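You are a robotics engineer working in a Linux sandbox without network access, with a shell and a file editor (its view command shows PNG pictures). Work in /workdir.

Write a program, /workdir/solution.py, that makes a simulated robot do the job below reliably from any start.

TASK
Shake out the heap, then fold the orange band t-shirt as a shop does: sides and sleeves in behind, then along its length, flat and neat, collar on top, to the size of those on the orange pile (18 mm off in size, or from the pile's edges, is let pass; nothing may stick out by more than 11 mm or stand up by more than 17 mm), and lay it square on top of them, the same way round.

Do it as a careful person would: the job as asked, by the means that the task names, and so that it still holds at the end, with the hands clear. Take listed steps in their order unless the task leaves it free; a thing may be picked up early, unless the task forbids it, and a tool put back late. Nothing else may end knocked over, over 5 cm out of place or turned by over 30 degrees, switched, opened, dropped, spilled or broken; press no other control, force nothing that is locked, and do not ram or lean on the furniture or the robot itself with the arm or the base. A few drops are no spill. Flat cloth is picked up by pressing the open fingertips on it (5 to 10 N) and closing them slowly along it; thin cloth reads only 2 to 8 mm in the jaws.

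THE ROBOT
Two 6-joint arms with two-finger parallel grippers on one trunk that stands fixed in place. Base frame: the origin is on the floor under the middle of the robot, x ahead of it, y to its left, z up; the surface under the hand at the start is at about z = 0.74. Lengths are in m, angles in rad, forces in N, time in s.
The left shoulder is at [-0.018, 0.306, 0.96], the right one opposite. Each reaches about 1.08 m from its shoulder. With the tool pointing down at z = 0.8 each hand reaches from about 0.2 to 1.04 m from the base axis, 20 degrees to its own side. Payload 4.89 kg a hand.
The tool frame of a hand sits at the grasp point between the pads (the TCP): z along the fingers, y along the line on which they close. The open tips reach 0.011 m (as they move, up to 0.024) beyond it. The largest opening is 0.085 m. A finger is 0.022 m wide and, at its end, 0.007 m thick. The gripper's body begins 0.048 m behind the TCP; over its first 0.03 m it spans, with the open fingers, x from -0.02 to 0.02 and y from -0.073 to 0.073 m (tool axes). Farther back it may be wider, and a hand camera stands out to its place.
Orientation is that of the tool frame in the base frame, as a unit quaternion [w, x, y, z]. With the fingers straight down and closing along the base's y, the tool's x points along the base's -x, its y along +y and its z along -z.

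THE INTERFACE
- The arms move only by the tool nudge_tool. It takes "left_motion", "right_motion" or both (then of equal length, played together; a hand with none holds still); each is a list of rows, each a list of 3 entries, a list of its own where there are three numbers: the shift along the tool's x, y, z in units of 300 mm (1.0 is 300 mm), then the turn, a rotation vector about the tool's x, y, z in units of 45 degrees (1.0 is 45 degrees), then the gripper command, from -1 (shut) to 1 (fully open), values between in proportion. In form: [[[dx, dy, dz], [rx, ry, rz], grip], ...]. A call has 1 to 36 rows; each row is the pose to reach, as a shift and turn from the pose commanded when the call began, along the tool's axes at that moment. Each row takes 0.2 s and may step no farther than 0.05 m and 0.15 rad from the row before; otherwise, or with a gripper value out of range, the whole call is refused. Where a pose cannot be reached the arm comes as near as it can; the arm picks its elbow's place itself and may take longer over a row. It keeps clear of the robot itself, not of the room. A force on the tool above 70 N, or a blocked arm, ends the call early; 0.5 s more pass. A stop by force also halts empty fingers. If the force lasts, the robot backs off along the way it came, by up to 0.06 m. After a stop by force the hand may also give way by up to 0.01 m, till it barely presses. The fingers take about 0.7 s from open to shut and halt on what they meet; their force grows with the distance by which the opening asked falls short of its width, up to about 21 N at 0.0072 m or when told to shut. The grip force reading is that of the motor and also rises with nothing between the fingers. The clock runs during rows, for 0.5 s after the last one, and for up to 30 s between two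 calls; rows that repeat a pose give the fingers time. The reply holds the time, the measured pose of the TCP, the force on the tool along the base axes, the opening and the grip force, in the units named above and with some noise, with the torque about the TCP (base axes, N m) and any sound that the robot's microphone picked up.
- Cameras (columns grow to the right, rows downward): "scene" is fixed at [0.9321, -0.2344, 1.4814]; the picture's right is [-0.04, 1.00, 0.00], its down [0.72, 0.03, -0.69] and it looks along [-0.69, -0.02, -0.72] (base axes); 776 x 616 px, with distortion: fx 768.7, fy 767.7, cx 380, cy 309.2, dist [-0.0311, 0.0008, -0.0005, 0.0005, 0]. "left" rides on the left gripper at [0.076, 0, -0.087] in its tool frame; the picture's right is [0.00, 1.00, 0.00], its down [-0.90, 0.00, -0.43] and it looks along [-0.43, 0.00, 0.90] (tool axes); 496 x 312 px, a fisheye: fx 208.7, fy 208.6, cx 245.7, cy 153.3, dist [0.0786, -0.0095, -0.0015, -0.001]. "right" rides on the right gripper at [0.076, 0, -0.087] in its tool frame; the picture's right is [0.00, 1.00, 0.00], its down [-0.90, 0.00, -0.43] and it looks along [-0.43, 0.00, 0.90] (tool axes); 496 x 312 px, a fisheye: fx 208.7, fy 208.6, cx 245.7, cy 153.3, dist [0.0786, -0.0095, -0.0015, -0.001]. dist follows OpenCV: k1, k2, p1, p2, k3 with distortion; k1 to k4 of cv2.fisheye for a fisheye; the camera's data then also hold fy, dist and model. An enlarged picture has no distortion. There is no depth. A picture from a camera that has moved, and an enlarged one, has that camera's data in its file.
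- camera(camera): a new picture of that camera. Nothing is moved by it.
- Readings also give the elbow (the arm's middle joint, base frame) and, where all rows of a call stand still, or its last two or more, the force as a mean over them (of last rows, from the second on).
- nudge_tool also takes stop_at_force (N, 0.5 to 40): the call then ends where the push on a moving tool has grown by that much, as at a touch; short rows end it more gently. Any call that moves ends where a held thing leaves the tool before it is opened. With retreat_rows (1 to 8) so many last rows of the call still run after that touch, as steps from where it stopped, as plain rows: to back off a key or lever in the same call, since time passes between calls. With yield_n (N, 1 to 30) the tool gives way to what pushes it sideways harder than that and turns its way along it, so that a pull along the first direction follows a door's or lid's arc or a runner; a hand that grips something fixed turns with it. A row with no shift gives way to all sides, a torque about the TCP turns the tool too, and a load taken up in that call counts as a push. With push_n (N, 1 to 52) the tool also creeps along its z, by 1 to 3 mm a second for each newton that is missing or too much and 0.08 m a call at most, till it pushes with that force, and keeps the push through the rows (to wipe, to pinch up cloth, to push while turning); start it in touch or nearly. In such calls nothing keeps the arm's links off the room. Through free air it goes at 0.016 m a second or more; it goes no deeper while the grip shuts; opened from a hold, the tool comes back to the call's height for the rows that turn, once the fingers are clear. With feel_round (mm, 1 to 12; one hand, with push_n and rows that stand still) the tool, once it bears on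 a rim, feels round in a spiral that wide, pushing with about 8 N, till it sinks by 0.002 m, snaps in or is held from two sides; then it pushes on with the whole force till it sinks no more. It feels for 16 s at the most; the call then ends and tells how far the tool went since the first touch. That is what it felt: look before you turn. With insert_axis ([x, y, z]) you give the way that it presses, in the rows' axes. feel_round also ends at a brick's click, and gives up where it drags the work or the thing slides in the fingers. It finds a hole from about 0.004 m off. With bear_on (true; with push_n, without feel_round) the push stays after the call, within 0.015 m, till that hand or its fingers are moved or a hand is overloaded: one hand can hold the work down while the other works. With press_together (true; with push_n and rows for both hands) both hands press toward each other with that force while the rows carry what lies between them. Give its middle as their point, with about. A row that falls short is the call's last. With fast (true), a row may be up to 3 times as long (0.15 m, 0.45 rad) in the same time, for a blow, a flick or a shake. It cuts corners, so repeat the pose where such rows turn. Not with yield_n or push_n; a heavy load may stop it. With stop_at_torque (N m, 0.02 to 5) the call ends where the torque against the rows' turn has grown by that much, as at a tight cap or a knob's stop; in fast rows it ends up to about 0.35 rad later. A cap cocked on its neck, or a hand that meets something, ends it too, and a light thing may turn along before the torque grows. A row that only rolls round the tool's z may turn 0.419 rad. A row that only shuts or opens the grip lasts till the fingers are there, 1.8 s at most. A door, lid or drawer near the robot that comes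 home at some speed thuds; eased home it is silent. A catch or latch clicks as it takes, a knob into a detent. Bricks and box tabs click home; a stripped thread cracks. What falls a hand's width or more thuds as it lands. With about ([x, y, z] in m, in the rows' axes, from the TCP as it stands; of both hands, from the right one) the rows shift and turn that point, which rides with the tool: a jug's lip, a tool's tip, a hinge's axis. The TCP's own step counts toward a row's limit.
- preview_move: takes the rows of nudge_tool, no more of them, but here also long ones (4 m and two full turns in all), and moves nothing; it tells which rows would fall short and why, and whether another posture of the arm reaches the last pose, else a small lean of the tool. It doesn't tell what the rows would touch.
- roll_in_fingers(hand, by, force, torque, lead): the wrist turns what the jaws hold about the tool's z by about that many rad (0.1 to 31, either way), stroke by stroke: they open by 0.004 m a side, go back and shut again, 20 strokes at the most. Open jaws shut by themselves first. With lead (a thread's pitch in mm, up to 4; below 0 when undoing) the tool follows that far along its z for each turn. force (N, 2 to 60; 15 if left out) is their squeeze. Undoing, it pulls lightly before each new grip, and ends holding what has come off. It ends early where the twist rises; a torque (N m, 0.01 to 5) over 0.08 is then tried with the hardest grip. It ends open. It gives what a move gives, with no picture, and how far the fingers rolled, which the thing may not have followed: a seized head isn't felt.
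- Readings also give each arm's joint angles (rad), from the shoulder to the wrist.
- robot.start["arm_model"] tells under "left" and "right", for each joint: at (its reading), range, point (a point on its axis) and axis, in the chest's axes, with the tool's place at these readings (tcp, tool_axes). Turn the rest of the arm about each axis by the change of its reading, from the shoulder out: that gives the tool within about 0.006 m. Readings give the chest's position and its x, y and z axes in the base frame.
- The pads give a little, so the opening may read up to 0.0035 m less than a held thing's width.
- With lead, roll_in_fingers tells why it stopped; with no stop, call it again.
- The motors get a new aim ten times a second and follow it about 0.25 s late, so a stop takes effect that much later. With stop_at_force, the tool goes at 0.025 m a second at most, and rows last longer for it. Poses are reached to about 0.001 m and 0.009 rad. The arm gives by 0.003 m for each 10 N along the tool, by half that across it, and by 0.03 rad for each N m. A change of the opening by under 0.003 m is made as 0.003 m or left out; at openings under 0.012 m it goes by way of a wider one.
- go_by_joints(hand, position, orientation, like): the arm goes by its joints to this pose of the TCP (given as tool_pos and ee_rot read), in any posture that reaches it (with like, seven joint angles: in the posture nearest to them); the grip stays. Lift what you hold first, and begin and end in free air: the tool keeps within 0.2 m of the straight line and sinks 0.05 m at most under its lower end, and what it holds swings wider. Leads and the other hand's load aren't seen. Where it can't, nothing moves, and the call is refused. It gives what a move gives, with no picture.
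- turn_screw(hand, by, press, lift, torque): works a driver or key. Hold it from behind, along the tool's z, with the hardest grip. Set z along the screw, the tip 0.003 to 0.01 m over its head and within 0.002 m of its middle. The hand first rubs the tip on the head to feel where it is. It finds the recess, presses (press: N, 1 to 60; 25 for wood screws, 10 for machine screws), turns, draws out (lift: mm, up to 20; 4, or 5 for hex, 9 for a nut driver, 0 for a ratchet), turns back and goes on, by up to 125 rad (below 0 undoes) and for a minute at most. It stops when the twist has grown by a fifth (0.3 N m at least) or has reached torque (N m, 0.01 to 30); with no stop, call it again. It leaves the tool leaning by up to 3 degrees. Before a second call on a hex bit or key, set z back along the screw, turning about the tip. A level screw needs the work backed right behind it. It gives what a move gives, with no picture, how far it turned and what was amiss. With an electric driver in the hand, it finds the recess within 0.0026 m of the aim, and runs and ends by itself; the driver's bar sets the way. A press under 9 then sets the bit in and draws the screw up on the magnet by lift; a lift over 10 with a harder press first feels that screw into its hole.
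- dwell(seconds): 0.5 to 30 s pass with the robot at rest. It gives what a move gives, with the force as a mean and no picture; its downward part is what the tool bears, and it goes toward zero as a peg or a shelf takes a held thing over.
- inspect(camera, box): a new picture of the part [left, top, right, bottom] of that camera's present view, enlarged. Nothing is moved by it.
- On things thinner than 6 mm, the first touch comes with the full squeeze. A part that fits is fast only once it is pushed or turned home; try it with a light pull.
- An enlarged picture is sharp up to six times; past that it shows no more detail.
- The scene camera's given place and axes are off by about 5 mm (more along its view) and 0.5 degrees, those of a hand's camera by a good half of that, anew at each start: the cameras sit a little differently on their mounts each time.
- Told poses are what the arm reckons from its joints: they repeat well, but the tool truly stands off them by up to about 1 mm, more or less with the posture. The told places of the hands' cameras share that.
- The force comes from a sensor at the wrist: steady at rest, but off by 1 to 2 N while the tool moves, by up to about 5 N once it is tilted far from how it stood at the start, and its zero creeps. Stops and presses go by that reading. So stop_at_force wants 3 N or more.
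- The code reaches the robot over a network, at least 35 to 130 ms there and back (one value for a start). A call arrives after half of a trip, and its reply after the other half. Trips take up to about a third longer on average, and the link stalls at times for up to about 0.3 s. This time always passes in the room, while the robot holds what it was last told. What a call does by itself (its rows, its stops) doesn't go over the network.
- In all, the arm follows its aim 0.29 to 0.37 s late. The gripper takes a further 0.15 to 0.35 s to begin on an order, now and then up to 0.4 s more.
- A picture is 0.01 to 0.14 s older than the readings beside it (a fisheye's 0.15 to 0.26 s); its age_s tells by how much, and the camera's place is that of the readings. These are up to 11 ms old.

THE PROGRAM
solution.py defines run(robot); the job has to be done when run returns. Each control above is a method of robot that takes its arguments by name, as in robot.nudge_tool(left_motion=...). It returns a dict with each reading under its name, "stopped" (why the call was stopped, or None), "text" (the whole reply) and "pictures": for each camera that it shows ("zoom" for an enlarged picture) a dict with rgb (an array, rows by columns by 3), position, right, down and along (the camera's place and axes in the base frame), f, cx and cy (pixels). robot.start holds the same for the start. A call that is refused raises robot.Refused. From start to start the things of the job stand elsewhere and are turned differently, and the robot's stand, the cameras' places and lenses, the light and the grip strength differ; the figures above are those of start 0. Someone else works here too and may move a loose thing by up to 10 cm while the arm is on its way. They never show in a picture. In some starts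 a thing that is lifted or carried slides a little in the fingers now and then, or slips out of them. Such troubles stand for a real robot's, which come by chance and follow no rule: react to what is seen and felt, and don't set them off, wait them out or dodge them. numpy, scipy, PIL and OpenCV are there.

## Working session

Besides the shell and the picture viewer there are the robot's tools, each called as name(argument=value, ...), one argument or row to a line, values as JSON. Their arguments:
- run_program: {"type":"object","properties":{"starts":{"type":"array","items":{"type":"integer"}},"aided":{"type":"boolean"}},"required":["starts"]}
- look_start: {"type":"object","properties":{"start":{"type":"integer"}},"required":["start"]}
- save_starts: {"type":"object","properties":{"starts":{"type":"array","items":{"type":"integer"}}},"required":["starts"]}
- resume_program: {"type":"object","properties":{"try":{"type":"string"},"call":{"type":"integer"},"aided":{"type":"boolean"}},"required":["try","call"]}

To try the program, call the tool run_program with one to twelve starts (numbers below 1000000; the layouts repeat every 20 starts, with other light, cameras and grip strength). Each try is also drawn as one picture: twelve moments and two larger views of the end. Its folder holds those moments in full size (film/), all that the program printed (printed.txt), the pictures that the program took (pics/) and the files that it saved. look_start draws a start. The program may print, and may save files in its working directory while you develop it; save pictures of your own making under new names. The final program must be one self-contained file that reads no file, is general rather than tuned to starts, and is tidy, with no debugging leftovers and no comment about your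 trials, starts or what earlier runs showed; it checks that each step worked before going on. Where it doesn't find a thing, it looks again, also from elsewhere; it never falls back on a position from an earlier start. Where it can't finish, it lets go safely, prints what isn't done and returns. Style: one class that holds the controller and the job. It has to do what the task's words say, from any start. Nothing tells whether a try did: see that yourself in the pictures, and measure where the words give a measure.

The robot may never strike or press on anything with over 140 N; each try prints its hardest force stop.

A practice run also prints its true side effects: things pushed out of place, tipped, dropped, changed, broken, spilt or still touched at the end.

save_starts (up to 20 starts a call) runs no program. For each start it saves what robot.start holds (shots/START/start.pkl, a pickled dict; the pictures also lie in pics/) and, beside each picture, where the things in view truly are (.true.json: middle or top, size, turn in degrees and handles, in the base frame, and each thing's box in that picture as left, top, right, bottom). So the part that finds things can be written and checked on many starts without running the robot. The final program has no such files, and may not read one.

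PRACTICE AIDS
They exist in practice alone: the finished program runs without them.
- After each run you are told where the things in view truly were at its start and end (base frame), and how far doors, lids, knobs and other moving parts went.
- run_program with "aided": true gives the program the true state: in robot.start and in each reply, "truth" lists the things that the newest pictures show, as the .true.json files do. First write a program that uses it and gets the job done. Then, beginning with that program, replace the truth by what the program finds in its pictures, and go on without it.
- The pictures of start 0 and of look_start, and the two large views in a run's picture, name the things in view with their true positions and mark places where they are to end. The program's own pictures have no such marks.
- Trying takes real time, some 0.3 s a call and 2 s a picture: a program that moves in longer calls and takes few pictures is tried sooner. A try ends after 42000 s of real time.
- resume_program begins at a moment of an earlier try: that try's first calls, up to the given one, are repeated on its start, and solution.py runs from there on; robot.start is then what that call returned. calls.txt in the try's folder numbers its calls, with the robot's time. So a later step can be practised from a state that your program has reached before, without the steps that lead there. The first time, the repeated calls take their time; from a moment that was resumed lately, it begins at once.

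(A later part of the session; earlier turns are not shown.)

```bash
cd /workdir && cp dev/main.py solution.py && cp dev/main.py dev/main_019.py && python3 -m py_compile solution.py && wc -l solution.py && diff dev/main_018.py solution.py
```

```text
1249 solution.py
22c22
< LEFT_REACH = 1.078  # over the pile, without meeting the right shoulder
---
> LEFT_REACH = 1.08  # of the fingertips on the pile, without meeting the right shoulder
27c27
< ATTEMPTS = 2
---
> ATTEMPTS = 3
53,54c53,54
< # The side folds taper to keep the hem hidden; the second is made narrower, as it rolls out when hung.
< SIDE_FOLDS = {1: np.array([(0.086, 0.0), (0.1035, 0.48)]), -1: np.array([(-0.078, 0.0), (-0.093, 0.48)])}
---
> # The side folds taper to keep the hem hidden. The side that will hang lower goes under the other.
> SIDE_FOLDS = {-1: np.array([(-0.085, 0.0), (-0.097, 0.48)]), 1: np.array([(0.08, 0.0), (0.0975, 0.48)])}
56c56
< FOLD_GRIPS = {"left": (62, 0.034, 0.032, 27), "right": (90, 0.034, 0.032, 8)}
---
> FOLD_GRIPS = {"left": (62, 0.038, 0.035, 27), "right": (90, 0.034, 0.032, 8)}
58,60c58,60
< FOLD_ROLL = 0.021   # the fold rolls this far toward the hem when the shirt is turned over
< FOLDED_SIZE = (0.201, 0.254)  # on the table; turned over onto the pile it gets wider and shorter
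< SAG = 0.4           # the share of a slant that the hanging shirt gives back
---
> FOLD_ROLL = 0.017   # the fold rolls this far toward the hem when the shirt is turned over
> FOLDED_SIZE = (0.199, 0.249)  # on the table; turned over onto the pile it gets wider and shorter
> SAG = 0.3           # the share of a slant that the hanging shirt gives back
313c313
<             height = max(0.015 * (part == 0), 0.004 + (heights[hand] - 0.004) * part + 0.8 * radius * np.sin(np.pi * part))
---
>             height = 0.004 + (heights[hand] - 0.004) * part + 0.8 * radius * np.sin(np.pi * part) if part else 0.015
561,562c561,562
<     beyond = max(-cv2.pointPolygonTest(SHIRT.astype(np.float32), (u, v), True) for u, v in local[::3] if v > 0.33 or v < 0.15) \
<         if local[:, 1].max() > 0.35 else 1.0
---
>     beyond = max((-cv2.pointPolygonTest(SHIRT.astype(np.float32), (u, v), True)
>                   for u, v in local[::3] if v > 0.33 or v < 0.15), default=1.0)
586a587
>         self.misses = 0           # pinches that came up empty in the present step
666a668,670
>         deeper = 0.005 * self.misses
>         grabs = {hand: grab._replace(anchor=grab.anchor - deeper * grab.outward, gap=grab.gap + deeper)
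>                  for hand, grab in grabs.items()}
678,679c682,685
<         if not all(self.holds(hand) and self.reading[hand + "_grip_width"] > least for hand in grabs):
<             raise Missed("a pinch did not take the cloth")
---
>         for hand in grabs:
>             width = self.reading[hand + "_grip_width"]
>             if not self.holds(hand) or width <= least:
>                 raise Missed(f"the {hand} hand pinched only {1000 * width:.1f} mm of cloth")
692c698
<         hands = [hand for hand in SIGN if self.aim[hand].gap < 0.01]
---
>         hands = [hand for hand in onward or SIGN if self.aim[hand].gap < 0.01]
704,705c710,712
<             stages = [(STEADY, poses(part * gap / 2, 0.0005 * (i + 1), part)) for i, part in enumerate((0, 0.3, 0.7, 1))]
<             self.move(*stages, (0.015, poses(gap / 2 + sweep, 0.003, 1)), (GENTLE, poses(gap / 2 + sweep, 0.03, 1)))
---
>             self.move(*[(STEADY, poses(part * gap / 2, 0.0005 * i, part))
>                         for i, part in enumerate((0, 0.3, 0.7, 1), 1)],
>                       (0.015, poses(gap / 2 + sweep, 0.003, 1)), (GENTLE, poses(gap / 2 + sweep, 0.03, 1)))
715c722,723
<                 rise[hand] = pose_at(hand, here + 0.04 * unit(goal[hand].place[:2] - here), level + 0.07, pose.axes, pose.gap)
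---
>                 here = here + 0.04 * unit(goal[hand].place[:2] - here)
>                 rise[hand] = pose_at(hand, here, level + 0.07, pose.axes, pose.gap)
738a747
>         self.reading = self.robot.dwell(seconds=0.5)
940a950,953
>     def lies_in_place(self):
>         return bool(self.frame) and length(
>             to_world(self.working_frame(), SHIRT) - to_world(self.frame, SHIRT)).max() < 0.07
> 
942,945c955,956
<         if not self.frame or face_up(self.shirt, self.frame):
<             return False
<         astray = length(to_local(self.working_frame(), to_world(self.frame, SHIRT)) - SHIRT).max()
<         return astray < 0.07 and np.all(flaws(self.shirt, self.frame) < leeway * FLAT_ENOUGH)
---
>         return (self.lies_in_place() and not face_up(self.shirt, self.frame)
>                 and np.all(flaws(self.shirt, self.frame) < leeway * FLAT_ENOUGH))
949c960
<         regrips = 0
---
>         regrips = twisted = 0
954c965,967
<             if regrips < 7 and self.regrip():
---
>             # Held beside its side seams, the shirt stays narrow however often it is laid by the hem.
>             twisted = twisted + 1 if self.lies_in_place() and area(self.shirt) < 0.142 else 0
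>             if regrips < 7 and twisted < 2 and self.regrip():
1049,1055c1062
< 
<         # At a far pile the left hand takes the fold nearer to its corner.
<         skew, inset, depth, lean = FOLD_GRIPS["left"]
<         last_spot = to_world(self.pile, (size[0] / 2 - 0.005 - inset, -0.108))
<         too_far = max(0, length(last_spot - SHOULDER["left"][:2]) - LEFT_REACH)
<         grips = {**FOLD_GRIPS, "left": (skew, inset - min(too_far, 0.012), depth, lean)}
<         grabs = self.corner_grabs(frame, grips, 0.007, spin)
---
>         grabs = self.corner_grabs(frame, FOLD_GRIPS, 0.007, spin)
1062,1063c1069,1072
<         goal = to_world(self.pile, (np.clip(too_far - 0.012, 0, 0.01) - u, v + size[1] / 2 - 0.116))
<         drop, low, laid = size[1] / 2 - v, PILE_TOP + 0.003, yawed(spin) @ leaned(180 * back)
---
>         goal = to_world(self.pile, (-u, v + size[1] / 2 - 0.118))
>         drop, low, laid = size[1] / 2 - v, PILE_TOP + 0.0045, yawed(spin) @ leaned(180 * back)
>         last_spot = goal + (laid @ (*(held["left"] - middle), 0))[:2]
>         short = max(0, length(last_spot - SHOULDER["left"][:2]) - LEFT_REACH) * direction(self.pile.heading + 90)
1074c1083,1084
<             return stage(goal + ahead * way, low + height, turn, 62 if steepness > 30 else 50, 25)
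---
>             spot = goal + ahead * way + np.interp(steepness, (0, 80), (1, 0)) * short
>             return stage(spot, low + height, turn, 62 if steepness > 30 else 50, 25)
1093c1103,1109
<         self.let_go({hand: (laid @ (*grab.outward, 0))[:2] for hand, grab in grabs.items()}, 0.008)
---
> 
>         # Where the left hand had to stop short, the right one draws the fold the rest of the way.
>         onward = {hand: (laid @ (*grab.outward, 0))[:2] for hand, grab in grabs.items()}
>         if length(short) > 0.004:
>             self.let_go({"left": onward.pop("left")}, 0.008)
>             self.move((0.008, {"right": stage(goal, low + 0.001, laid, 50, 25)[1]["right"]}))
>         self.let_go(onward, 0.008)
1101c1117,1118
<         return pace, {"right": hand_pose("right", to_world(self.pile, spot), PILE_TOP + height, self.pile.heading, gap=gap)}
---
>         pose = hand_pose("right", to_world(self.pile, spot), PILE_TOP + height, self.pile.heading, gap=gap)
>         return pace, {"right": pose}
1105,1107c1122,1126
<         self.look_at_stack()
<         left, right, _, _ = overhang(self.shirt, self.pile, self.pile_size)
<         if abs(left - right) > 0.01:
---
>         for allowed in (0.01, 0.016, 0.016):
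>             self.look_at_stack()
>             left, right, _, _ = overhang(self.shirt, self.pile, self.pile_size)
>             if abs(left - right) < allowed:
>                 return
1154a1174,1175
>         frame, size = fit_box(self.shirt.rim, self.pile.heading)
>         larger = np.max(size - self.pile_size - ROUNDED_EDGES, initial=0)
1156,1157c1177,1179
<         sticks_out = overhang(self.shirt, *fit_box(self.shirt.rim, self.pile.heading)).max()
<         findings = {f"it passes the pile's edge by {1000 * passes:.0f} mm": passes > OFF_PILE,
---
>         sticks_out = overhang(self.shirt, frame, size).max()
>         findings = {f"it is larger by {1000 * larger:.0f} mm": larger > OFF_PILE,
>                     f"it passes the pile's edge by {1000 * passes:.0f} mm": passes > OFF_PILE,
1182c1204
<         steps = [self.spread_out, lambda: self.fold_side(1, ()), lambda: self.fold_side(-1, (1,)),
---
>         steps = [self.spread_out, lambda: self.fold_side(-1, ()), lambda: self.fold_side(1, (-1,)),
1184c1206
<         done = misses = 0
---
>         done = self.misses = 0
1191c1213
<                     done, misses = done + 1, 0
---
>                     done, self.misses = done + 1, 0
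1197,1199c1219,1221
<                 misses += 1
<                 if misses > 2 or not isinstance(trouble, Missed):
<                     done = misses = 0
---
>                 self.misses += 1
>                 if self.misses > 2 or not isinstance(trouble, Missed):
>                     done = self.misses = 0
```

run_program(
  starts=[440,441,442,445,446,448,449,452,453,454,457,459],
)

```text
start 440: the program ran to its end; ended at 406 s after 211 calls; force stops 0; side effects: none; picture: runs/019_start440/film.png
truly, at the start (base frame, m): orange band t-shirt middle [0.519, -0.33, 0.775], its own corners (two of the hem, then the upper outer ends) [[0.438, -0.325, 0.742], [0.514, -0.307, 0.741], [0.536, -0.428, 0.741], [0.458, -0.257, 0.743]], the middle of its top edge [0.61, -0.382, 0.741], 17% lying open; folded orange t-shirt middle [0.42, -0.708, 0.771], turned -90.0 degrees; folded orange t-shirt middle [0.429, -0.705, 0.75], turned -93.0 degrees; red patch lead middle [0.45, 0.046, 0.743]; red patch plug middle [0.317, 0.031, 0.747], turned -100.0 degrees; red patch plug middle [0.317, 0.059, 0.747], turned -134.0 degrees; blue patch plug middle [0.317, -0.851, 0.747], turned -116.0 degrees; blue patch lead middle [0.451, -0.865, 0.743]; yellow patch plug middle [0.657, -0.781, 0.747], turned -101.0 degrees; blue patch plug middle [0.317, -0.879, 0.747], turned -100.0 degrees; yellow patch plug middle [0.657, -0.809, 0.747], turned -167.0 degrees
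truly, at the end (base frame, m): orange band t-shirt middle [0.395, -0.704, 0.794], its own corners (two of the hem, then the upper outer ends) [[0.504, -0.672, 0.785], [0.504, -0.725, 0.787], [0.402, -0.724, 0.791], [0.45, -0.749, 0.797]], the middle of its top edge [0.521, -0.714, 0.783], 25% lying open; red patch lead middle [0.45, 0.046, 0.743]; red patch plug middle [0.317, 0.059, 0.747], turned -134.0 degrees; red patch plug middle [0.317, 0.031, 0.747], turned -100.0 degrees; folded orange t-shirt middle [0.42, -0.708, 0.771], turned -90.0 degrees
Setback: the folded shirt is not the size of the pile
The shirt is on the pile: it is larger by 5 mm, it passes the pile's edge by 12 mm, it sticks out by 1 mm, it stands up by 6 mm
Done.

start 441: the program ran to its end; ended at 406 s after 207 calls; force stops 0; side effects: none; picture: runs/019_start441/film.png
truly, at the start (base frame, m): orange band t-shirt middle [0.502, -0.35, 0.775], its own corners (two of the hem, then the upper outer ends) [[0.582, -0.354, 0.742], [0.506, -0.373, 0.741], [0.485, -0.252, 0.741], [0.562, -0.423, 0.743]], the middle of its top edge [0.41, -0.297, 0.741], 17% lying open; folded orange t-shirt middle [0.45, -0.665, 0.771], turned -83.0 degrees; folded orange t-shirt middle [0.462, -0.655, 0.75], turned -86.0 degrees; red patch lead middle [0.45, 0.046, 0.743]; red patch plug middle [0.317, 0.031, 0.747], turned -100.0 degrees; red patch plug middle [0.317, 0.059, 0.747], turned -134.0 degrees; blue patch lead middle [0.451, -0.865, 0.743]; yellow patch plug middle [0.657, -0.781, 0.747], turned -101.0 degrees; blue patch plug middle [0.317, -0.851, 0.747], turned -116.0 degrees; yellow patch plug middle [0.657, -0.809, 0.747], turned -167.0 degrees; blue patch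 plug middle [0.317, -0.879, 0.747], turned -100.0 degrees
truly, at the end (base frame, m): orange band t-shirt middle [0.437, -0.664, 0.793], its own corners (two of the hem, then the upper outer ends) [[0.539, -0.628, 0.789], [0.562, -0.692, 0.789], [0.449, -0.609, 0.797], [0.497, -0.69, 0.804]], the middle of its top edge [0.566, -0.67, 0.789], 25% lying open; red patch lead middle [0.45, 0.046, 0.743]; red patch plug middle [0.317, 0.059, 0.747], turned -134.0 degrees; red patch plug middle [0.317, 0.031, 0.747], turned -100.0 degrees; folded orange t-shirt middle [0.448, -0.663, 0.771], turned -84.0 degrees
Setback: the folded shirt is not the size of the pile
The shirt is on the pile: it is larger by 1 mm, it passes the pile's edge by 8 mm, it sticks out by 3 mm, it stands up by 6 mm
Done.

start 442: the program ran to its end; ended at 268 s after 136 calls; force stops 0; side effects: none; picture: runs/019_start442/film.png
truly, at the start (base frame, m): orange band t-shirt middle [0.518, -0.33, 0.775], its own corners (two of the hem, then the upper outer ends) [[0.438, -0.326, 0.742], [0.514, -0.307, 0.741], [0.536, -0.428, 0.741], [0.458, -0.257, 0.743]], the middle of its top edge [0.61, -0.383, 0.741], 17% lying open; folded orange t-shirt middle [0.438, -0.624, 0.771], turned -90.0 degrees; folded orange t-shirt middle [0.447, -0.621, 0.75], turned -93.0 degrees; red patch lead middle [0.45, 0.045, 0.743]; red patch plug middle [0.317, 0.031, 0.747], turned -100.0 degrees; red patch plug middle [0.317, 0.059, 0.747], turned -134.0 degrees; blue patch lead middle [0.45, -0.865, 0.743]; blue patch plug middle [0.317, -0.851, 0.747], turned -116.0 degrees; yellow patch plug middle [0.657, -0.781, 0.747], turned -101.0 degrees; blue patch plug middle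 [0.317, -0.879, 0.747], turned -100.0 degrees; yellow patch plug middle [0.657, -0.809, 0.747], turned -167.0 degrees; green patch plug middle [0.657, -0.846, 0.747], turned -127.0 degrees; green patch plug middle [0.657, -0.874, 0.747], turned -100.0 degrees
truly, at the end (base frame, m): orange band t-shirt middle [0.425, -0.624, 0.793], its own corners (two of the hem, then the upper outer ends) [[0.547, -0.592, 0.783], [0.546, -0.639, 0.787], [0.42, -0.648, 0.791], [0.425, -0.672, 0.801]], the middle of its top edge [0.541, -0.637, 0.794], 25% lying open; red patch lead middle [0.45, 0.045, 0.743]; red patch plug middle [0.317, 0.059, 0.747], turned -134.0 degrees; red patch plug middle [0.317, 0.031, 0.747], turned -100.0 degrees; folded orange t-shirt middle [0.437, -0.622, 0.771], turned -90.0 degrees
The shirt is on the pile: it is larger by 0 mm, it passes the pile's edge by 7 mm, it sticks out by 5 mm, it stands up by 9 mm
Done.

start 445: the program ran to its end; ended at 237 s after 123 calls; force stops 0; side effects: none; picture: runs/019_start445/film.png
truly, at the start (base frame, m): orange band t-shirt middle [0.502, -0.35, 0.775], its own corners (two of the hem, then the upper outer ends) [[0.582, -0.354, 0.742], [0.506, -0.373, 0.741], [0.485, -0.252, 0.741], [0.562, -0.423, 0.743]], the middle of its top edge [0.41, -0.297, 0.741], 17% lying open; folded orange t-shirt middle [0.482, -0.614, 0.771], turned -102.0 degrees; folded orange t-shirt middle [0.492, -0.617, 0.75], turned -104.0 degrees; yellow patch plug middle [0.657, -0.781, 0.747], turned -101.0 degrees; red patch lead middle [0.45, 0.046, 0.743]; blue patch lead middle [0.451, -0.865, 0.743]; yellow patch plug middle [0.657, -0.809, 0.747], turned -167.0 degrees; green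 patch plug middle [0.657, -0.846, 0.747], turned -127.0 degrees; blue patch plug middle [0.317, -0.851, 0.747], turned -116.0 degrees; green patch plug middle [0.657, -0.874, 0.747], turned -100.0 degrees; blue patch plug middle [0.317, -0.879, 0.747], turned -100.0 degrees; red patch plug middle [0.317, 0.031, 0.747], turned -100.0 degrees; red patch plug middle [0.317, 0.059, 0.747], turned -134.0 degrees; yellow patch lead middle [0.791, -0.794, 0.743]
truly, at the end (base frame, m): orange band t-shirt middle [0.476, -0.609, 0.794], its own corners (two of the hem, then the upper outer ends) [[0.603, -0.599, 0.782], [0.576, -0.652, 0.785], [0.524, -0.609, 0.787], [0.52, -0.653, 0.794]], the middle of its top edge [0.587, -0.64, 0.784], 25% lying open; red patch lead middle [0.45, 0.046, 0.743]; red patch plug middle [0.317, 0.059, 0.747], turned -134.0 degrees; red patch plug middle [0.317, 0.031, 0.747], turned -100.0 degrees; folded orange t-shirt middle [0.481, -0.612, 0.771], turned -102.0 degrees
The shirt is on the pile: it is larger by 0 mm, it passes the pile's edge by 8 mm, it sticks out by 6 mm, it stands up by 6 mm
Done.

start 446: the program ran to its end; ended at 205 s after 105 calls; force stops 0; side effects: none; picture: runs/019_start446/film.png
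truly, at the start (base frame, m): orange band t-shirt middle [0.501, -0.35, 0.775], its own corners (two of the hem, then the upper outer ends) [[0.582, -0.354, 0.742], [0.506, -0.373, 0.741], [0.484, -0.252, 0.741], [0.562, -0.423, 0.743]], the middle of its top edge [0.41, -0.297, 0.741], 17% lying open; folded orange t-shirt middle [0.476, -0.624, 0.771], turned -110.0 degrees; folded orange t-shirt middle [0.486, -0.622, 0.75], turned -112.0 degrees; red patch lead middle [0.45, 0.045, 0.743]; blue patch lead middle [0.45, -0.865, 0.743]; blue patch plug middle [0.317, -0.851, 0.747], turned -116.0 degrees; blue patch plug middle [0.317, -0.879, 0.747], turned -100.0 degrees; yellow patch plug middle [0.657, -0.781, 0.747], turned -101.0 degrees; yellow patch plug middle [0.657, -0.809, 0.747], turned -167.0 degrees; red patch plug middle [0.317, 0.031, 0.747], turned -100.0 degrees; red patch plug middle [0.317, 0.059, 0.747], turned -134.0 degrees; green patch plug middle [0.657, -0.846, 0.747], turned -127.0 degrees; green patch plug middle [0.657, -0.874, 0.747], turned -100.0 degrees
truly, at the end (base frame, m): orange band t-shirt middle [0.457, -0.611, 0.796], its own corners (two of the hem, then the upper outer ends) [[0.577, -0.605, 0.787], [0.55, -0.662, 0.787], [0.492, -0.563, 0.796], [0.481, -0.658, 0.804]], the middle of its top edge [0.561, -0.673, 0.783], 24% lying open; red patch lead middle [0.45, 0.045, 0.743]; red patch plug middle [0.317, 0.059, 0.747], turned -137.0 degrees; red patch plug middle [0.317, 0.031, 0.747], turned -102.0 degrees; folded orange t-shirt middle [0.476, -0.624, 0.771], turned -110.0 degrees
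The shirt is on the pile: it is larger by 0 mm, it passes the pile's edge by 7 mm, it sticks out by 3 mm, it stands up by 6 mm
Done.

start 448: the program ran to its end; ended at 199 s after 106 calls; force stops 0; side effects: none; picture: runs/019_start448/film.png
truly, at the start (base frame, m): orange band t-shirt middle [0.501, -0.35, 0.775], its own corners (two of the hem, then the upper outer ends) [[0.582, -0.354, 0.742], [0.506, -0.373, 0.741], [0.484, -0.252, 0.741], [0.562, -0.423, 0.743]], the middle of its top edge [0.41, -0.297, 0.741], 17% lying open; folded orange t-shirt middle [0.446, -0.633, 0.771], turned -106.0 degrees; folded orange t-shirt middle [0.456, -0.634, 0.75], turned -108.0 degrees; red patch lead middle [0.45, 0.045, 0.743]; blue patch plug middle [0.317, -0.851, 0.747], turned -116.0 degrees; blue patch lead middle [0.45, -0.865, 0.743]; blue patch plug middle [0.317, -0.879, 0.747], turned -100.0 degrees; yellow patch plug middle [0.657, -0.781, 0.747], turned -101.0 degrees; red patch plug middle [0.317, 0.031, 0.747], turned -100.0 degrees; yellow patch plug middle [0.657, -0.809, 0.747], turned -167.0 degrees; red patch plug middle [0.317, 0.059, 0.747], turned -134.0 degrees; green patch plug middle [0.657, -0.846, 0.747], turned -127.0 degrees; green patch plug middle [0.657, -0.874, 0.747], turned -100.0 degrees
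truly, at the end (base frame, m): orange band t-shirt middle [0.444, -0.631, 0.794], its own corners (two of the hem, then the upper outer ends) [[0.569, -0.634, 0.786], [0.544, -0.696, 0.785], [0.489, -0.584, 0.791], [0.509, -0.661, 0.799]], the middle of its top edge [0.553, -0.675, 0.788], 25% lying open; red patch lead middle [0.45, 0.045, 0.743]; red patch plug middle [0.317, 0.059, 0.747], turned -134.0 degrees; red patch plug middle [0.317, 0.031, 0.747], turned -100.0 degrees; folded orange t-shirt middle [0.447, -0.63, 0.771], turned -104.0 degrees
The shirt is on the pile: it is larger by 3 mm, it passes the pile's edge by 7 mm, it sticks out by 5 mm, it stands up by 6 mm
Done.

start 449: the program ran to its end; ended at 197 s after 105 calls; force stops 0; side effects: none; picture: runs/019_start449/film.png
truly, at the start (base frame, m): orange band t-shirt middle [0.502, -0.35, 0.775], its own corners (two of the hem, then the upper outer ends) [[0.582, -0.354, 0.742], [0.506, -0.373, 0.741], [0.485, -0.252, 0.741], [0.562, -0.423, 0.743]], the middle of its top edge [0.41, -0.297, 0.741], 17% lying open; red patch lead middle [0.45, 0.046, 0.743]; folded orange t-shirt middle [0.429, -0.683, 0.771], turned -96.0 degrees; folded orange t-shirt middle [0.438, -0.685, 0.75], turned -98.0 degrees; red patch plug middle [0.317, 0.031, 0.747], turned -100.0 degrees; red patch plug middle [0.317, 0.059, 0.747], turned -134.0 degrees
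truly, at the end (base frame, m): orange band t-shirt middle [0.408, -0.679, 0.795], its own corners (two of the hem, then the upper outer ends) [[0.545, -0.649, 0.784], [0.508, -0.715, 0.785], [0.432, -0.636, 0.791], [0.461, -0.728, 0.8]], the middle of its top edge [0.518, -0.702, 0.783], 25% lying open; red patch lead middle [0.45, 0.046, 0.743]; red patch plug middle [0.317, 0.059, 0.747], turned -134.0 degrees; red patch plug middle [0.317, 0.031, 0.747], turned -100.0 degrees; folded orange t-shirt middle [0.429, -0.683, 0.771], turned -96.0 degrees
The shirt is on the pile: it is larger by 2 mm, it passes the pile's edge by 12 mm, it sticks out by 2 mm, it stands up by 6 mm
Done.

start 452: the program ran to its end; ended at 558 s after 280 calls; force stops 0; side effects: none; picture: runs/019_start452/film.png
truly, at the start (base frame, m): orange band t-shirt middle [0.519, -0.33, 0.775], its own corners (two of the hem, then the upper outer ends) [[0.438, -0.325, 0.742], [0.514, -0.307, 0.741], [0.536, -0.428, 0.741], [0.458, -0.257, 0.743]], the middle of its top edge [0.61, -0.382, 0.741], 17% lying open; red patch lead middle [0.45, 0.046, 0.743]; red patch plug middle [0.317, 0.031, 0.747], turned -100.0 degrees; red patch plug middle [0.317, 0.059, 0.747], turned -134.0 degrees; folded orange t-shirt middle [0.434, -0.639, 0.771], turned -104.0 degrees; folded orange t-shirt middle [0.443, -0.641, 0.75], turned -107.0 degrees
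truly, at the end (base frame, m): orange band t-shirt middle [0.427, -0.631, 0.794], its own corners (two of the hem, then the upper outer ends) [[0.555, -0.617, 0.783], [0.53, -0.704, 0.788], [0.453, -0.595, 0.79], [0.458, -0.648, 0.791]], the middle of its top edge [0.538, -0.682, 0.789], 26% lying open; red patch lead middle [0.45, 0.046, 0.743]; red patch plug middle [0.317, 0.059, 0.747], turned -137.0 degrees; red patch plug middle [0.317, 0.031, 0.747], turned -102.0 degrees; folded orange t-shirt middle [0.433, -0.639, 0.771], turned -104.0 degrees
Setback: the folded shirt is not the size of the pile
The shirt is on the pile: it is larger by 0 mm, it passes the pile's edge by 3 mm, it sticks out by 8 mm, it stands up by 6 mm
Done.

start 453: the program ran to its end; ended at 633 s after 303 calls; force stops 0; side effects: none; picture: runs/019_start453/film.png
truly, at the start (base frame, m): orange band t-shirt middle [0.502, -0.35, 0.775], its own corners (two of the hem, then the upper outer ends) [[0.582, -0.354, 0.742], [0.506, -0.373, 0.741], [0.485, -0.252, 0.741], [0.562, -0.423, 0.743]], the middle of its top edge [0.41, -0.297, 0.741], 17% lying open; folded orange t-shirt middle [0.487, -0.629, 0.771], turned -68.0 degrees; red patch lead middle [0.45, 0.046, 0.743]; folded orange t-shirt middle [0.495, -0.618, 0.75], turned -71.0 degrees; red patch plug middle [0.317, 0.031, 0.747], turned -100.0 degrees; red patch plug middle [0.317, 0.059, 0.747], turned -134.0 degrees
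truly, at the end (base frame, m): orange band t-shirt middle [0.477, -0.634, 0.794], its own corners (two of the hem, then the upper outer ends) [[0.579, -0.56, 0.784], [0.595, -0.634, 0.789], [0.532, -0.629, 0.803], [0.529, -0.663, 0.797]], the middle of its top edge [0.585, -0.588, 0.791], 24% lying open; red patch lead middle [0.45, 0.046, 0.743]; red patch plug middle [0.317, 0.059, 0.747], turned -134.0 degrees; red patch plug middle [0.317, 0.031, 0.747], turned -100.0 degrees; folded orange t-shirt middle [0.485, -0.627, 0.771], turned -69.0 degrees
Setback: the folded shirt is not the size of the pile
The shirt is on the pile: it is larger by 0 mm, it passes the pile's edge by 2 mm, it sticks out by 8 mm, it stands up by 8 mm
Done.

start 454: the program ran to its end; ended at 616 s after 318 calls; force stops 0; side effects: none; picture: runs/019_start454/film.png
truly, at the start (base frame, m): orange band t-shirt middle [0.519, -0.33, 0.775], its own corners (two of the hem, then the upper outer ends) [[0.438, -0.325, 0.742], [0.514, -0.307, 0.741], [0.536, -0.428, 0.741], [0.458, -0.257, 0.743]], the middle of its top edge [0.61, -0.382, 0.741], 17% lying open; folded orange t-shirt middle [0.459, -0.664, 0.771], turned -97.0 degrees; folded orange t-shirt middle [0.469, -0.667, 0.75], turned -99.0 degrees; red patch lead middle [0.45, 0.046, 0.743]; red patch plug middle [0.317, 0.031, 0.747], turned -100.0 degrees; red patch plug middle [0.317, 0.059, 0.747], turned -134.0 degrees
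truly, at the end (base frame, m): orange band t-shirt middle [0.445, -0.651, 0.794], its own corners (two of the hem, then the upper outer ends) [[0.568, -0.633, 0.783], [0.557, -0.688, 0.786], [0.491, -0.596, 0.791], [0.476, -0.698, 0.794]], the middle of its top edge [0.562, -0.676, 0.788], 25% lying open; red patch lead middle [0.45, 0.046, 0.743]; red patch plug middle [0.317, 0.059, 0.747], turned -137.0 degrees; red patch plug middle [0.317, 0.031, 0.747], turned -102.0 degrees; folded orange t-shirt middle [0.459, -0.662, 0.771], turned -97.0 degrees
The shirt is on the pile: it is larger by 29 mm, it passes the pile's edge by 26 mm, it sticks out by 7 mm, it stands up by 6 mm
Folding again: it is larger by 29 mm; it passes the pile's edge by 26 mm
The shirt is on the pile: it is larger by 0 mm, it passes the pile's edge by 6 mm, it sticks out by 2 mm, it stands up by 6 mm
Done.

start 457: the program ran to its end; ended at 236 s after 124 calls; force stops 0; side effects: none; picture: runs/019_start457/film.png
truly, at the start (base frame, m): orange band t-shirt middle [0.502, -0.35, 0.775], its own corners (two of the hem, then the upper outer ends) [[0.582, -0.354, 0.742], [0.506, -0.373, 0.741], [0.485, -0.252, 0.741], [0.562, -0.423, 0.743]], the middle of its top edge [0.41, -0.297, 0.741], 17% lying open; folded orange t-shirt middle [0.439, -0.64, 0.771], turned -106.0 degrees; red patch lead middle [0.45, 0.046, 0.743]; folded orange t-shirt middle [0.449, -0.64, 0.75], turned -109.0 degrees; red patch plug middle [0.317, 0.031, 0.747], turned -100.0 degrees; red patch plug middle [0.317, 0.059, 0.747], turned -134.0 degrees; yellow patch plug middle [0.657, -0.781, 0.747], turned -101.0 degrees; yellow patch plug middle [0.657, -0.809, 0.747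], turned -167.0 degrees; green patch plug middle [0.657, -0.846, 0.747], turned -127.0 degrees; blue patch lead middle [0.451, -0.865, 0.743]
truly, at the end (base frame, m): orange band t-shirt middle [0.43, -0.628, 0.794], its own corners (two of the hem, then the upper outer ends) [[0.555, -0.621, 0.783], [0.525, -0.695, 0.785], [0.46, -0.584, 0.797], [0.506, -0.661, 0.796]], the middle of its top edge [0.543, -0.685, 0.783], 26% lying open; red patch lead middle [0.45, 0.046, 0.743]; red patch plug middle [0.317, 0.059, 0.747], turned -134.0 degrees; red patch plug middle [0.317, 0.031, 0.747], turned -100.0 degrees; folded orange t-shirt middle [0.439, -0.64, 0.771], turned -106.0 degrees
The shirt is on the pile: it is larger by 0 mm, it passes the pile's edge by 10 mm, it sticks out by 4 mm, it stands up by 8 mm
Done.

start 459: the program ran to its end; ended at 213 s after 105 calls; force stops 0; side effects: none; picture: runs/019_start459/film.png
truly, at the start (base frame, m): orange band t-shirt middle [0.502, -0.35, 0.775], its own corners (two of the hem, then the upper outer ends) [[0.582, -0.354, 0.742], [0.506, -0.373, 0.741], [0.485, -0.252, 0.741], [0.562, -0.423, 0.743]], the middle of its top edge [0.41, -0.297, 0.741], 17% lying open; folded orange t-shirt middle [0.48, -0.634, 0.771], turned -71.0 degrees; folded orange t-shirt middle [0.489, -0.621, 0.75], turned -74.0 degrees; red patch lead middle [0.45, 0.046, 0.743]; red patch plug middle [0.317, 0.031, 0.747], turned -100.0 degrees; red patch plug middle [0.317, 0.059, 0.747], turned -134.0 degrees; yellow patch plug middle [0.657, -0.781, 0.747], turned -101.0 degrees; yellow patch plug middle [0.657, -0.809, 0.747], turned -167.0 degrees; blue patch lead middle [0.451, -0.865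, 0.743]
truly, at the end (base frame, m): orange band t-shirt middle [0.478, -0.637, 0.793], its own corners (two of the hem, then the upper outer ends) [[0.576, -0.558, 0.789], [0.587, -0.643, 0.783], [0.501, -0.58, 0.792], [0.52, -0.646, 0.798]], the middle of its top edge [0.597, -0.623, 0.783], 27% lying open; red patch lead middle [0.45, 0.046, 0.743]; red patch plug middle [0.317, 0.059, 0.747], turned -134.0 degrees; red patch plug middle [0.317, 0.031, 0.747], turned -100.0 degrees; folded orange t-shirt middle [0.479, -0.632, 0.771], turned -71.0 degrees
The shirt is on the pile: it is larger by 4 mm, it passes the pile's edge by 8 mm, it sticks out by 7 mm, it stands up by 6 mm
Done.
```

```bash
cd /workdir && cat dev/ov2.py && python3 dev/ov2.py 019 4 0.0008 -1
```

```text
import sys,glob,json,cv2,numpy as np
sys.path.insert(0,'/workdir/dev')
import main as M
from geo import save,load
def warp(p,F,h,half,cell):
    lens=np.array([[p["f"],0,p["cx"]],[0,p["f"],p["cy"]],[0,0,1]]); axes=np.array([p["right"],p["down"],p["along"]]); u,v=M.frame_axes(F)
    corner=np.array([*M.to_world(F,(half,half)),0.74+h])-p["position"]; plane=np.column_stack([(*(-cell*u),0),(*(-cell*v),0),corner]); n=int(2*half/cell)
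    return cv2.warpPerspective(p["rgb"],lens@axes@plane,(n,n),flags=cv2.INTER_LINEAR|cv2.WARP_INVERSE_MAP)
def true_pile(k):
    T=json.load(open(f'/workdir/shots/{k%20}/pics/000_scene.true.json'))['things']
    for cam in ('right','left'):
        T+=json.load(open(f'/workdir/shots/{k%20}/pics/000_{cam}.true.json'))['things']
    t=max([t for t in T if t['name']=='folded orange t-shirt'],key=lambda t:t['centre'][2])
    return M.Frame(np.array(t['centre'][:2]),t['yaw']+90)
def downs(d):
    out=[]
    for f in sorted(glob.glob(d+'/pics/*_zoom.png')):
        j=json.load(open(f[:-4]+'.json'))
        if abs(j['position'][2]-1.2866)<0.006: out.append(f)
    return out
def patch_of(p,F,h):
    P=M.cloth_patches(M.top_view(p,h)); return min(P,key=lambda q:M.length(q.points.mean(0)-F.origin))
def shift_of(fs,F):
    a,b=[load(f) for f in fs[:2]]
    A,B=[M.fit_box(patch_of(p,F,0.03).rim,F.heading)[0] for p in (a,b)]
    return (B.origin-A.origin)/2
if __name__=='__main__':
    run,cols,cell=sys.argv[1],int(sys.argv[2]),float(sys.argv[3]); sel=sys.argv[4]; out=[]; half=0.16
    for d in sorted(glob.glob(f'/workdir/runs/{run}_start*')):
        k=int(d.split('start')[1])
        if len(sys.argv)>5 and str(k) not in sys.argv[5:]: continue
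        F=true_pile(k); fs=downs(d); e=shift_of(fs,F)
        use=fs[2:] if sel=='all' else [fs[int(i)] for i in sel.split(',')]
        for f in use:
            p=load(f); p['position']=np.array(p['position'])+(*e,0)
            im=warp(p,F,0.05,half,cell); px=lambda P:np.round((half-M.to_local(F,np.array(P)[:,:2]))/cell).astype(np.int32)
            cv2.polylines(im,[px(M.to_world(F,np.array([(1,1),(1,-1),(-1,-1),(-1,1)])*(0.1075,0.122)))],True,(255,255,255))
            q=patch_of(p,F,0.05); L=M.to_local(F,q.rim); Fb,size=M.fit_box(q.rim,F.heading)
            print(k,f[-12:-9],'hd',round(F.heading),'ext',np.round(1000*L.min(0)),np.round(1000*L.max(0)),'box',np.round(1000*M.to_local(F,Fb.origin)),round(Fb.heading-F.heading,1),np.round(1000*size))
            cv2.putText(im,f'{k} {f[-12:-9]}',(3,14),0,0.5,(255,255,255),1); out.append(im)
    out+=[out[0]*0]*(-len(out)%cols); save('/workdir/dev/o.png',np.vstack([np.hstack(out[i:i+cols]) for i in range(0,len(out),cols)]))
440 249 hd 0 ext [-100. -128.] [104. 112.] box [ 2. -8.] 0.5 [203. 241.]
441 245 hd 7 ext [-103. -124.] [ 98. 116.] box [-1. -4.] -1.7 [199. 238.]
442 168 hd 0 ext [-104. -126.] [100. 114.] box [ 0. -5.] -2.3 [202. 231.]
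445 151 hd -12 ext [ -99. -120.] [114. 119.] box [ 5. -2.] 2.3 [208. 234.]
446 131 hd -20 ext [-104. -126.] [101. 111.] box [-3. -7.] 1.1 [200. 235.]
448 131 hd -16 ext [-105. -114.] [113. 121.] box [3. 2.] 3.6 [213. 231.]
449 130 hd -6 ext [-107. -131.] [101. 113.] box [-4. -9.] 0.9 [205. 243.]
452 324 hd -14 ext [-101. -123.] [107. 121.] box [ 4. -4.] -0.7 [206. 233.]
453 350 hd 22 ext [-110. -123.] [105. 120.] box [ 0. -3.] -2.7 [210. 233.]
454 364 hd -7 ext [-100. -123.] [112. 113.] box [ 5. -4.] 1.6 [209. 233.]
457 152 hd -16 ext [-102. -128.] [114. 118.] box [ 4. -6.] 1.4 [210. 242.]
459 132 hd 19 ext [-115. -119.] [104. 124.] box [-4.  1.] -2.9 [215. 229.]
```

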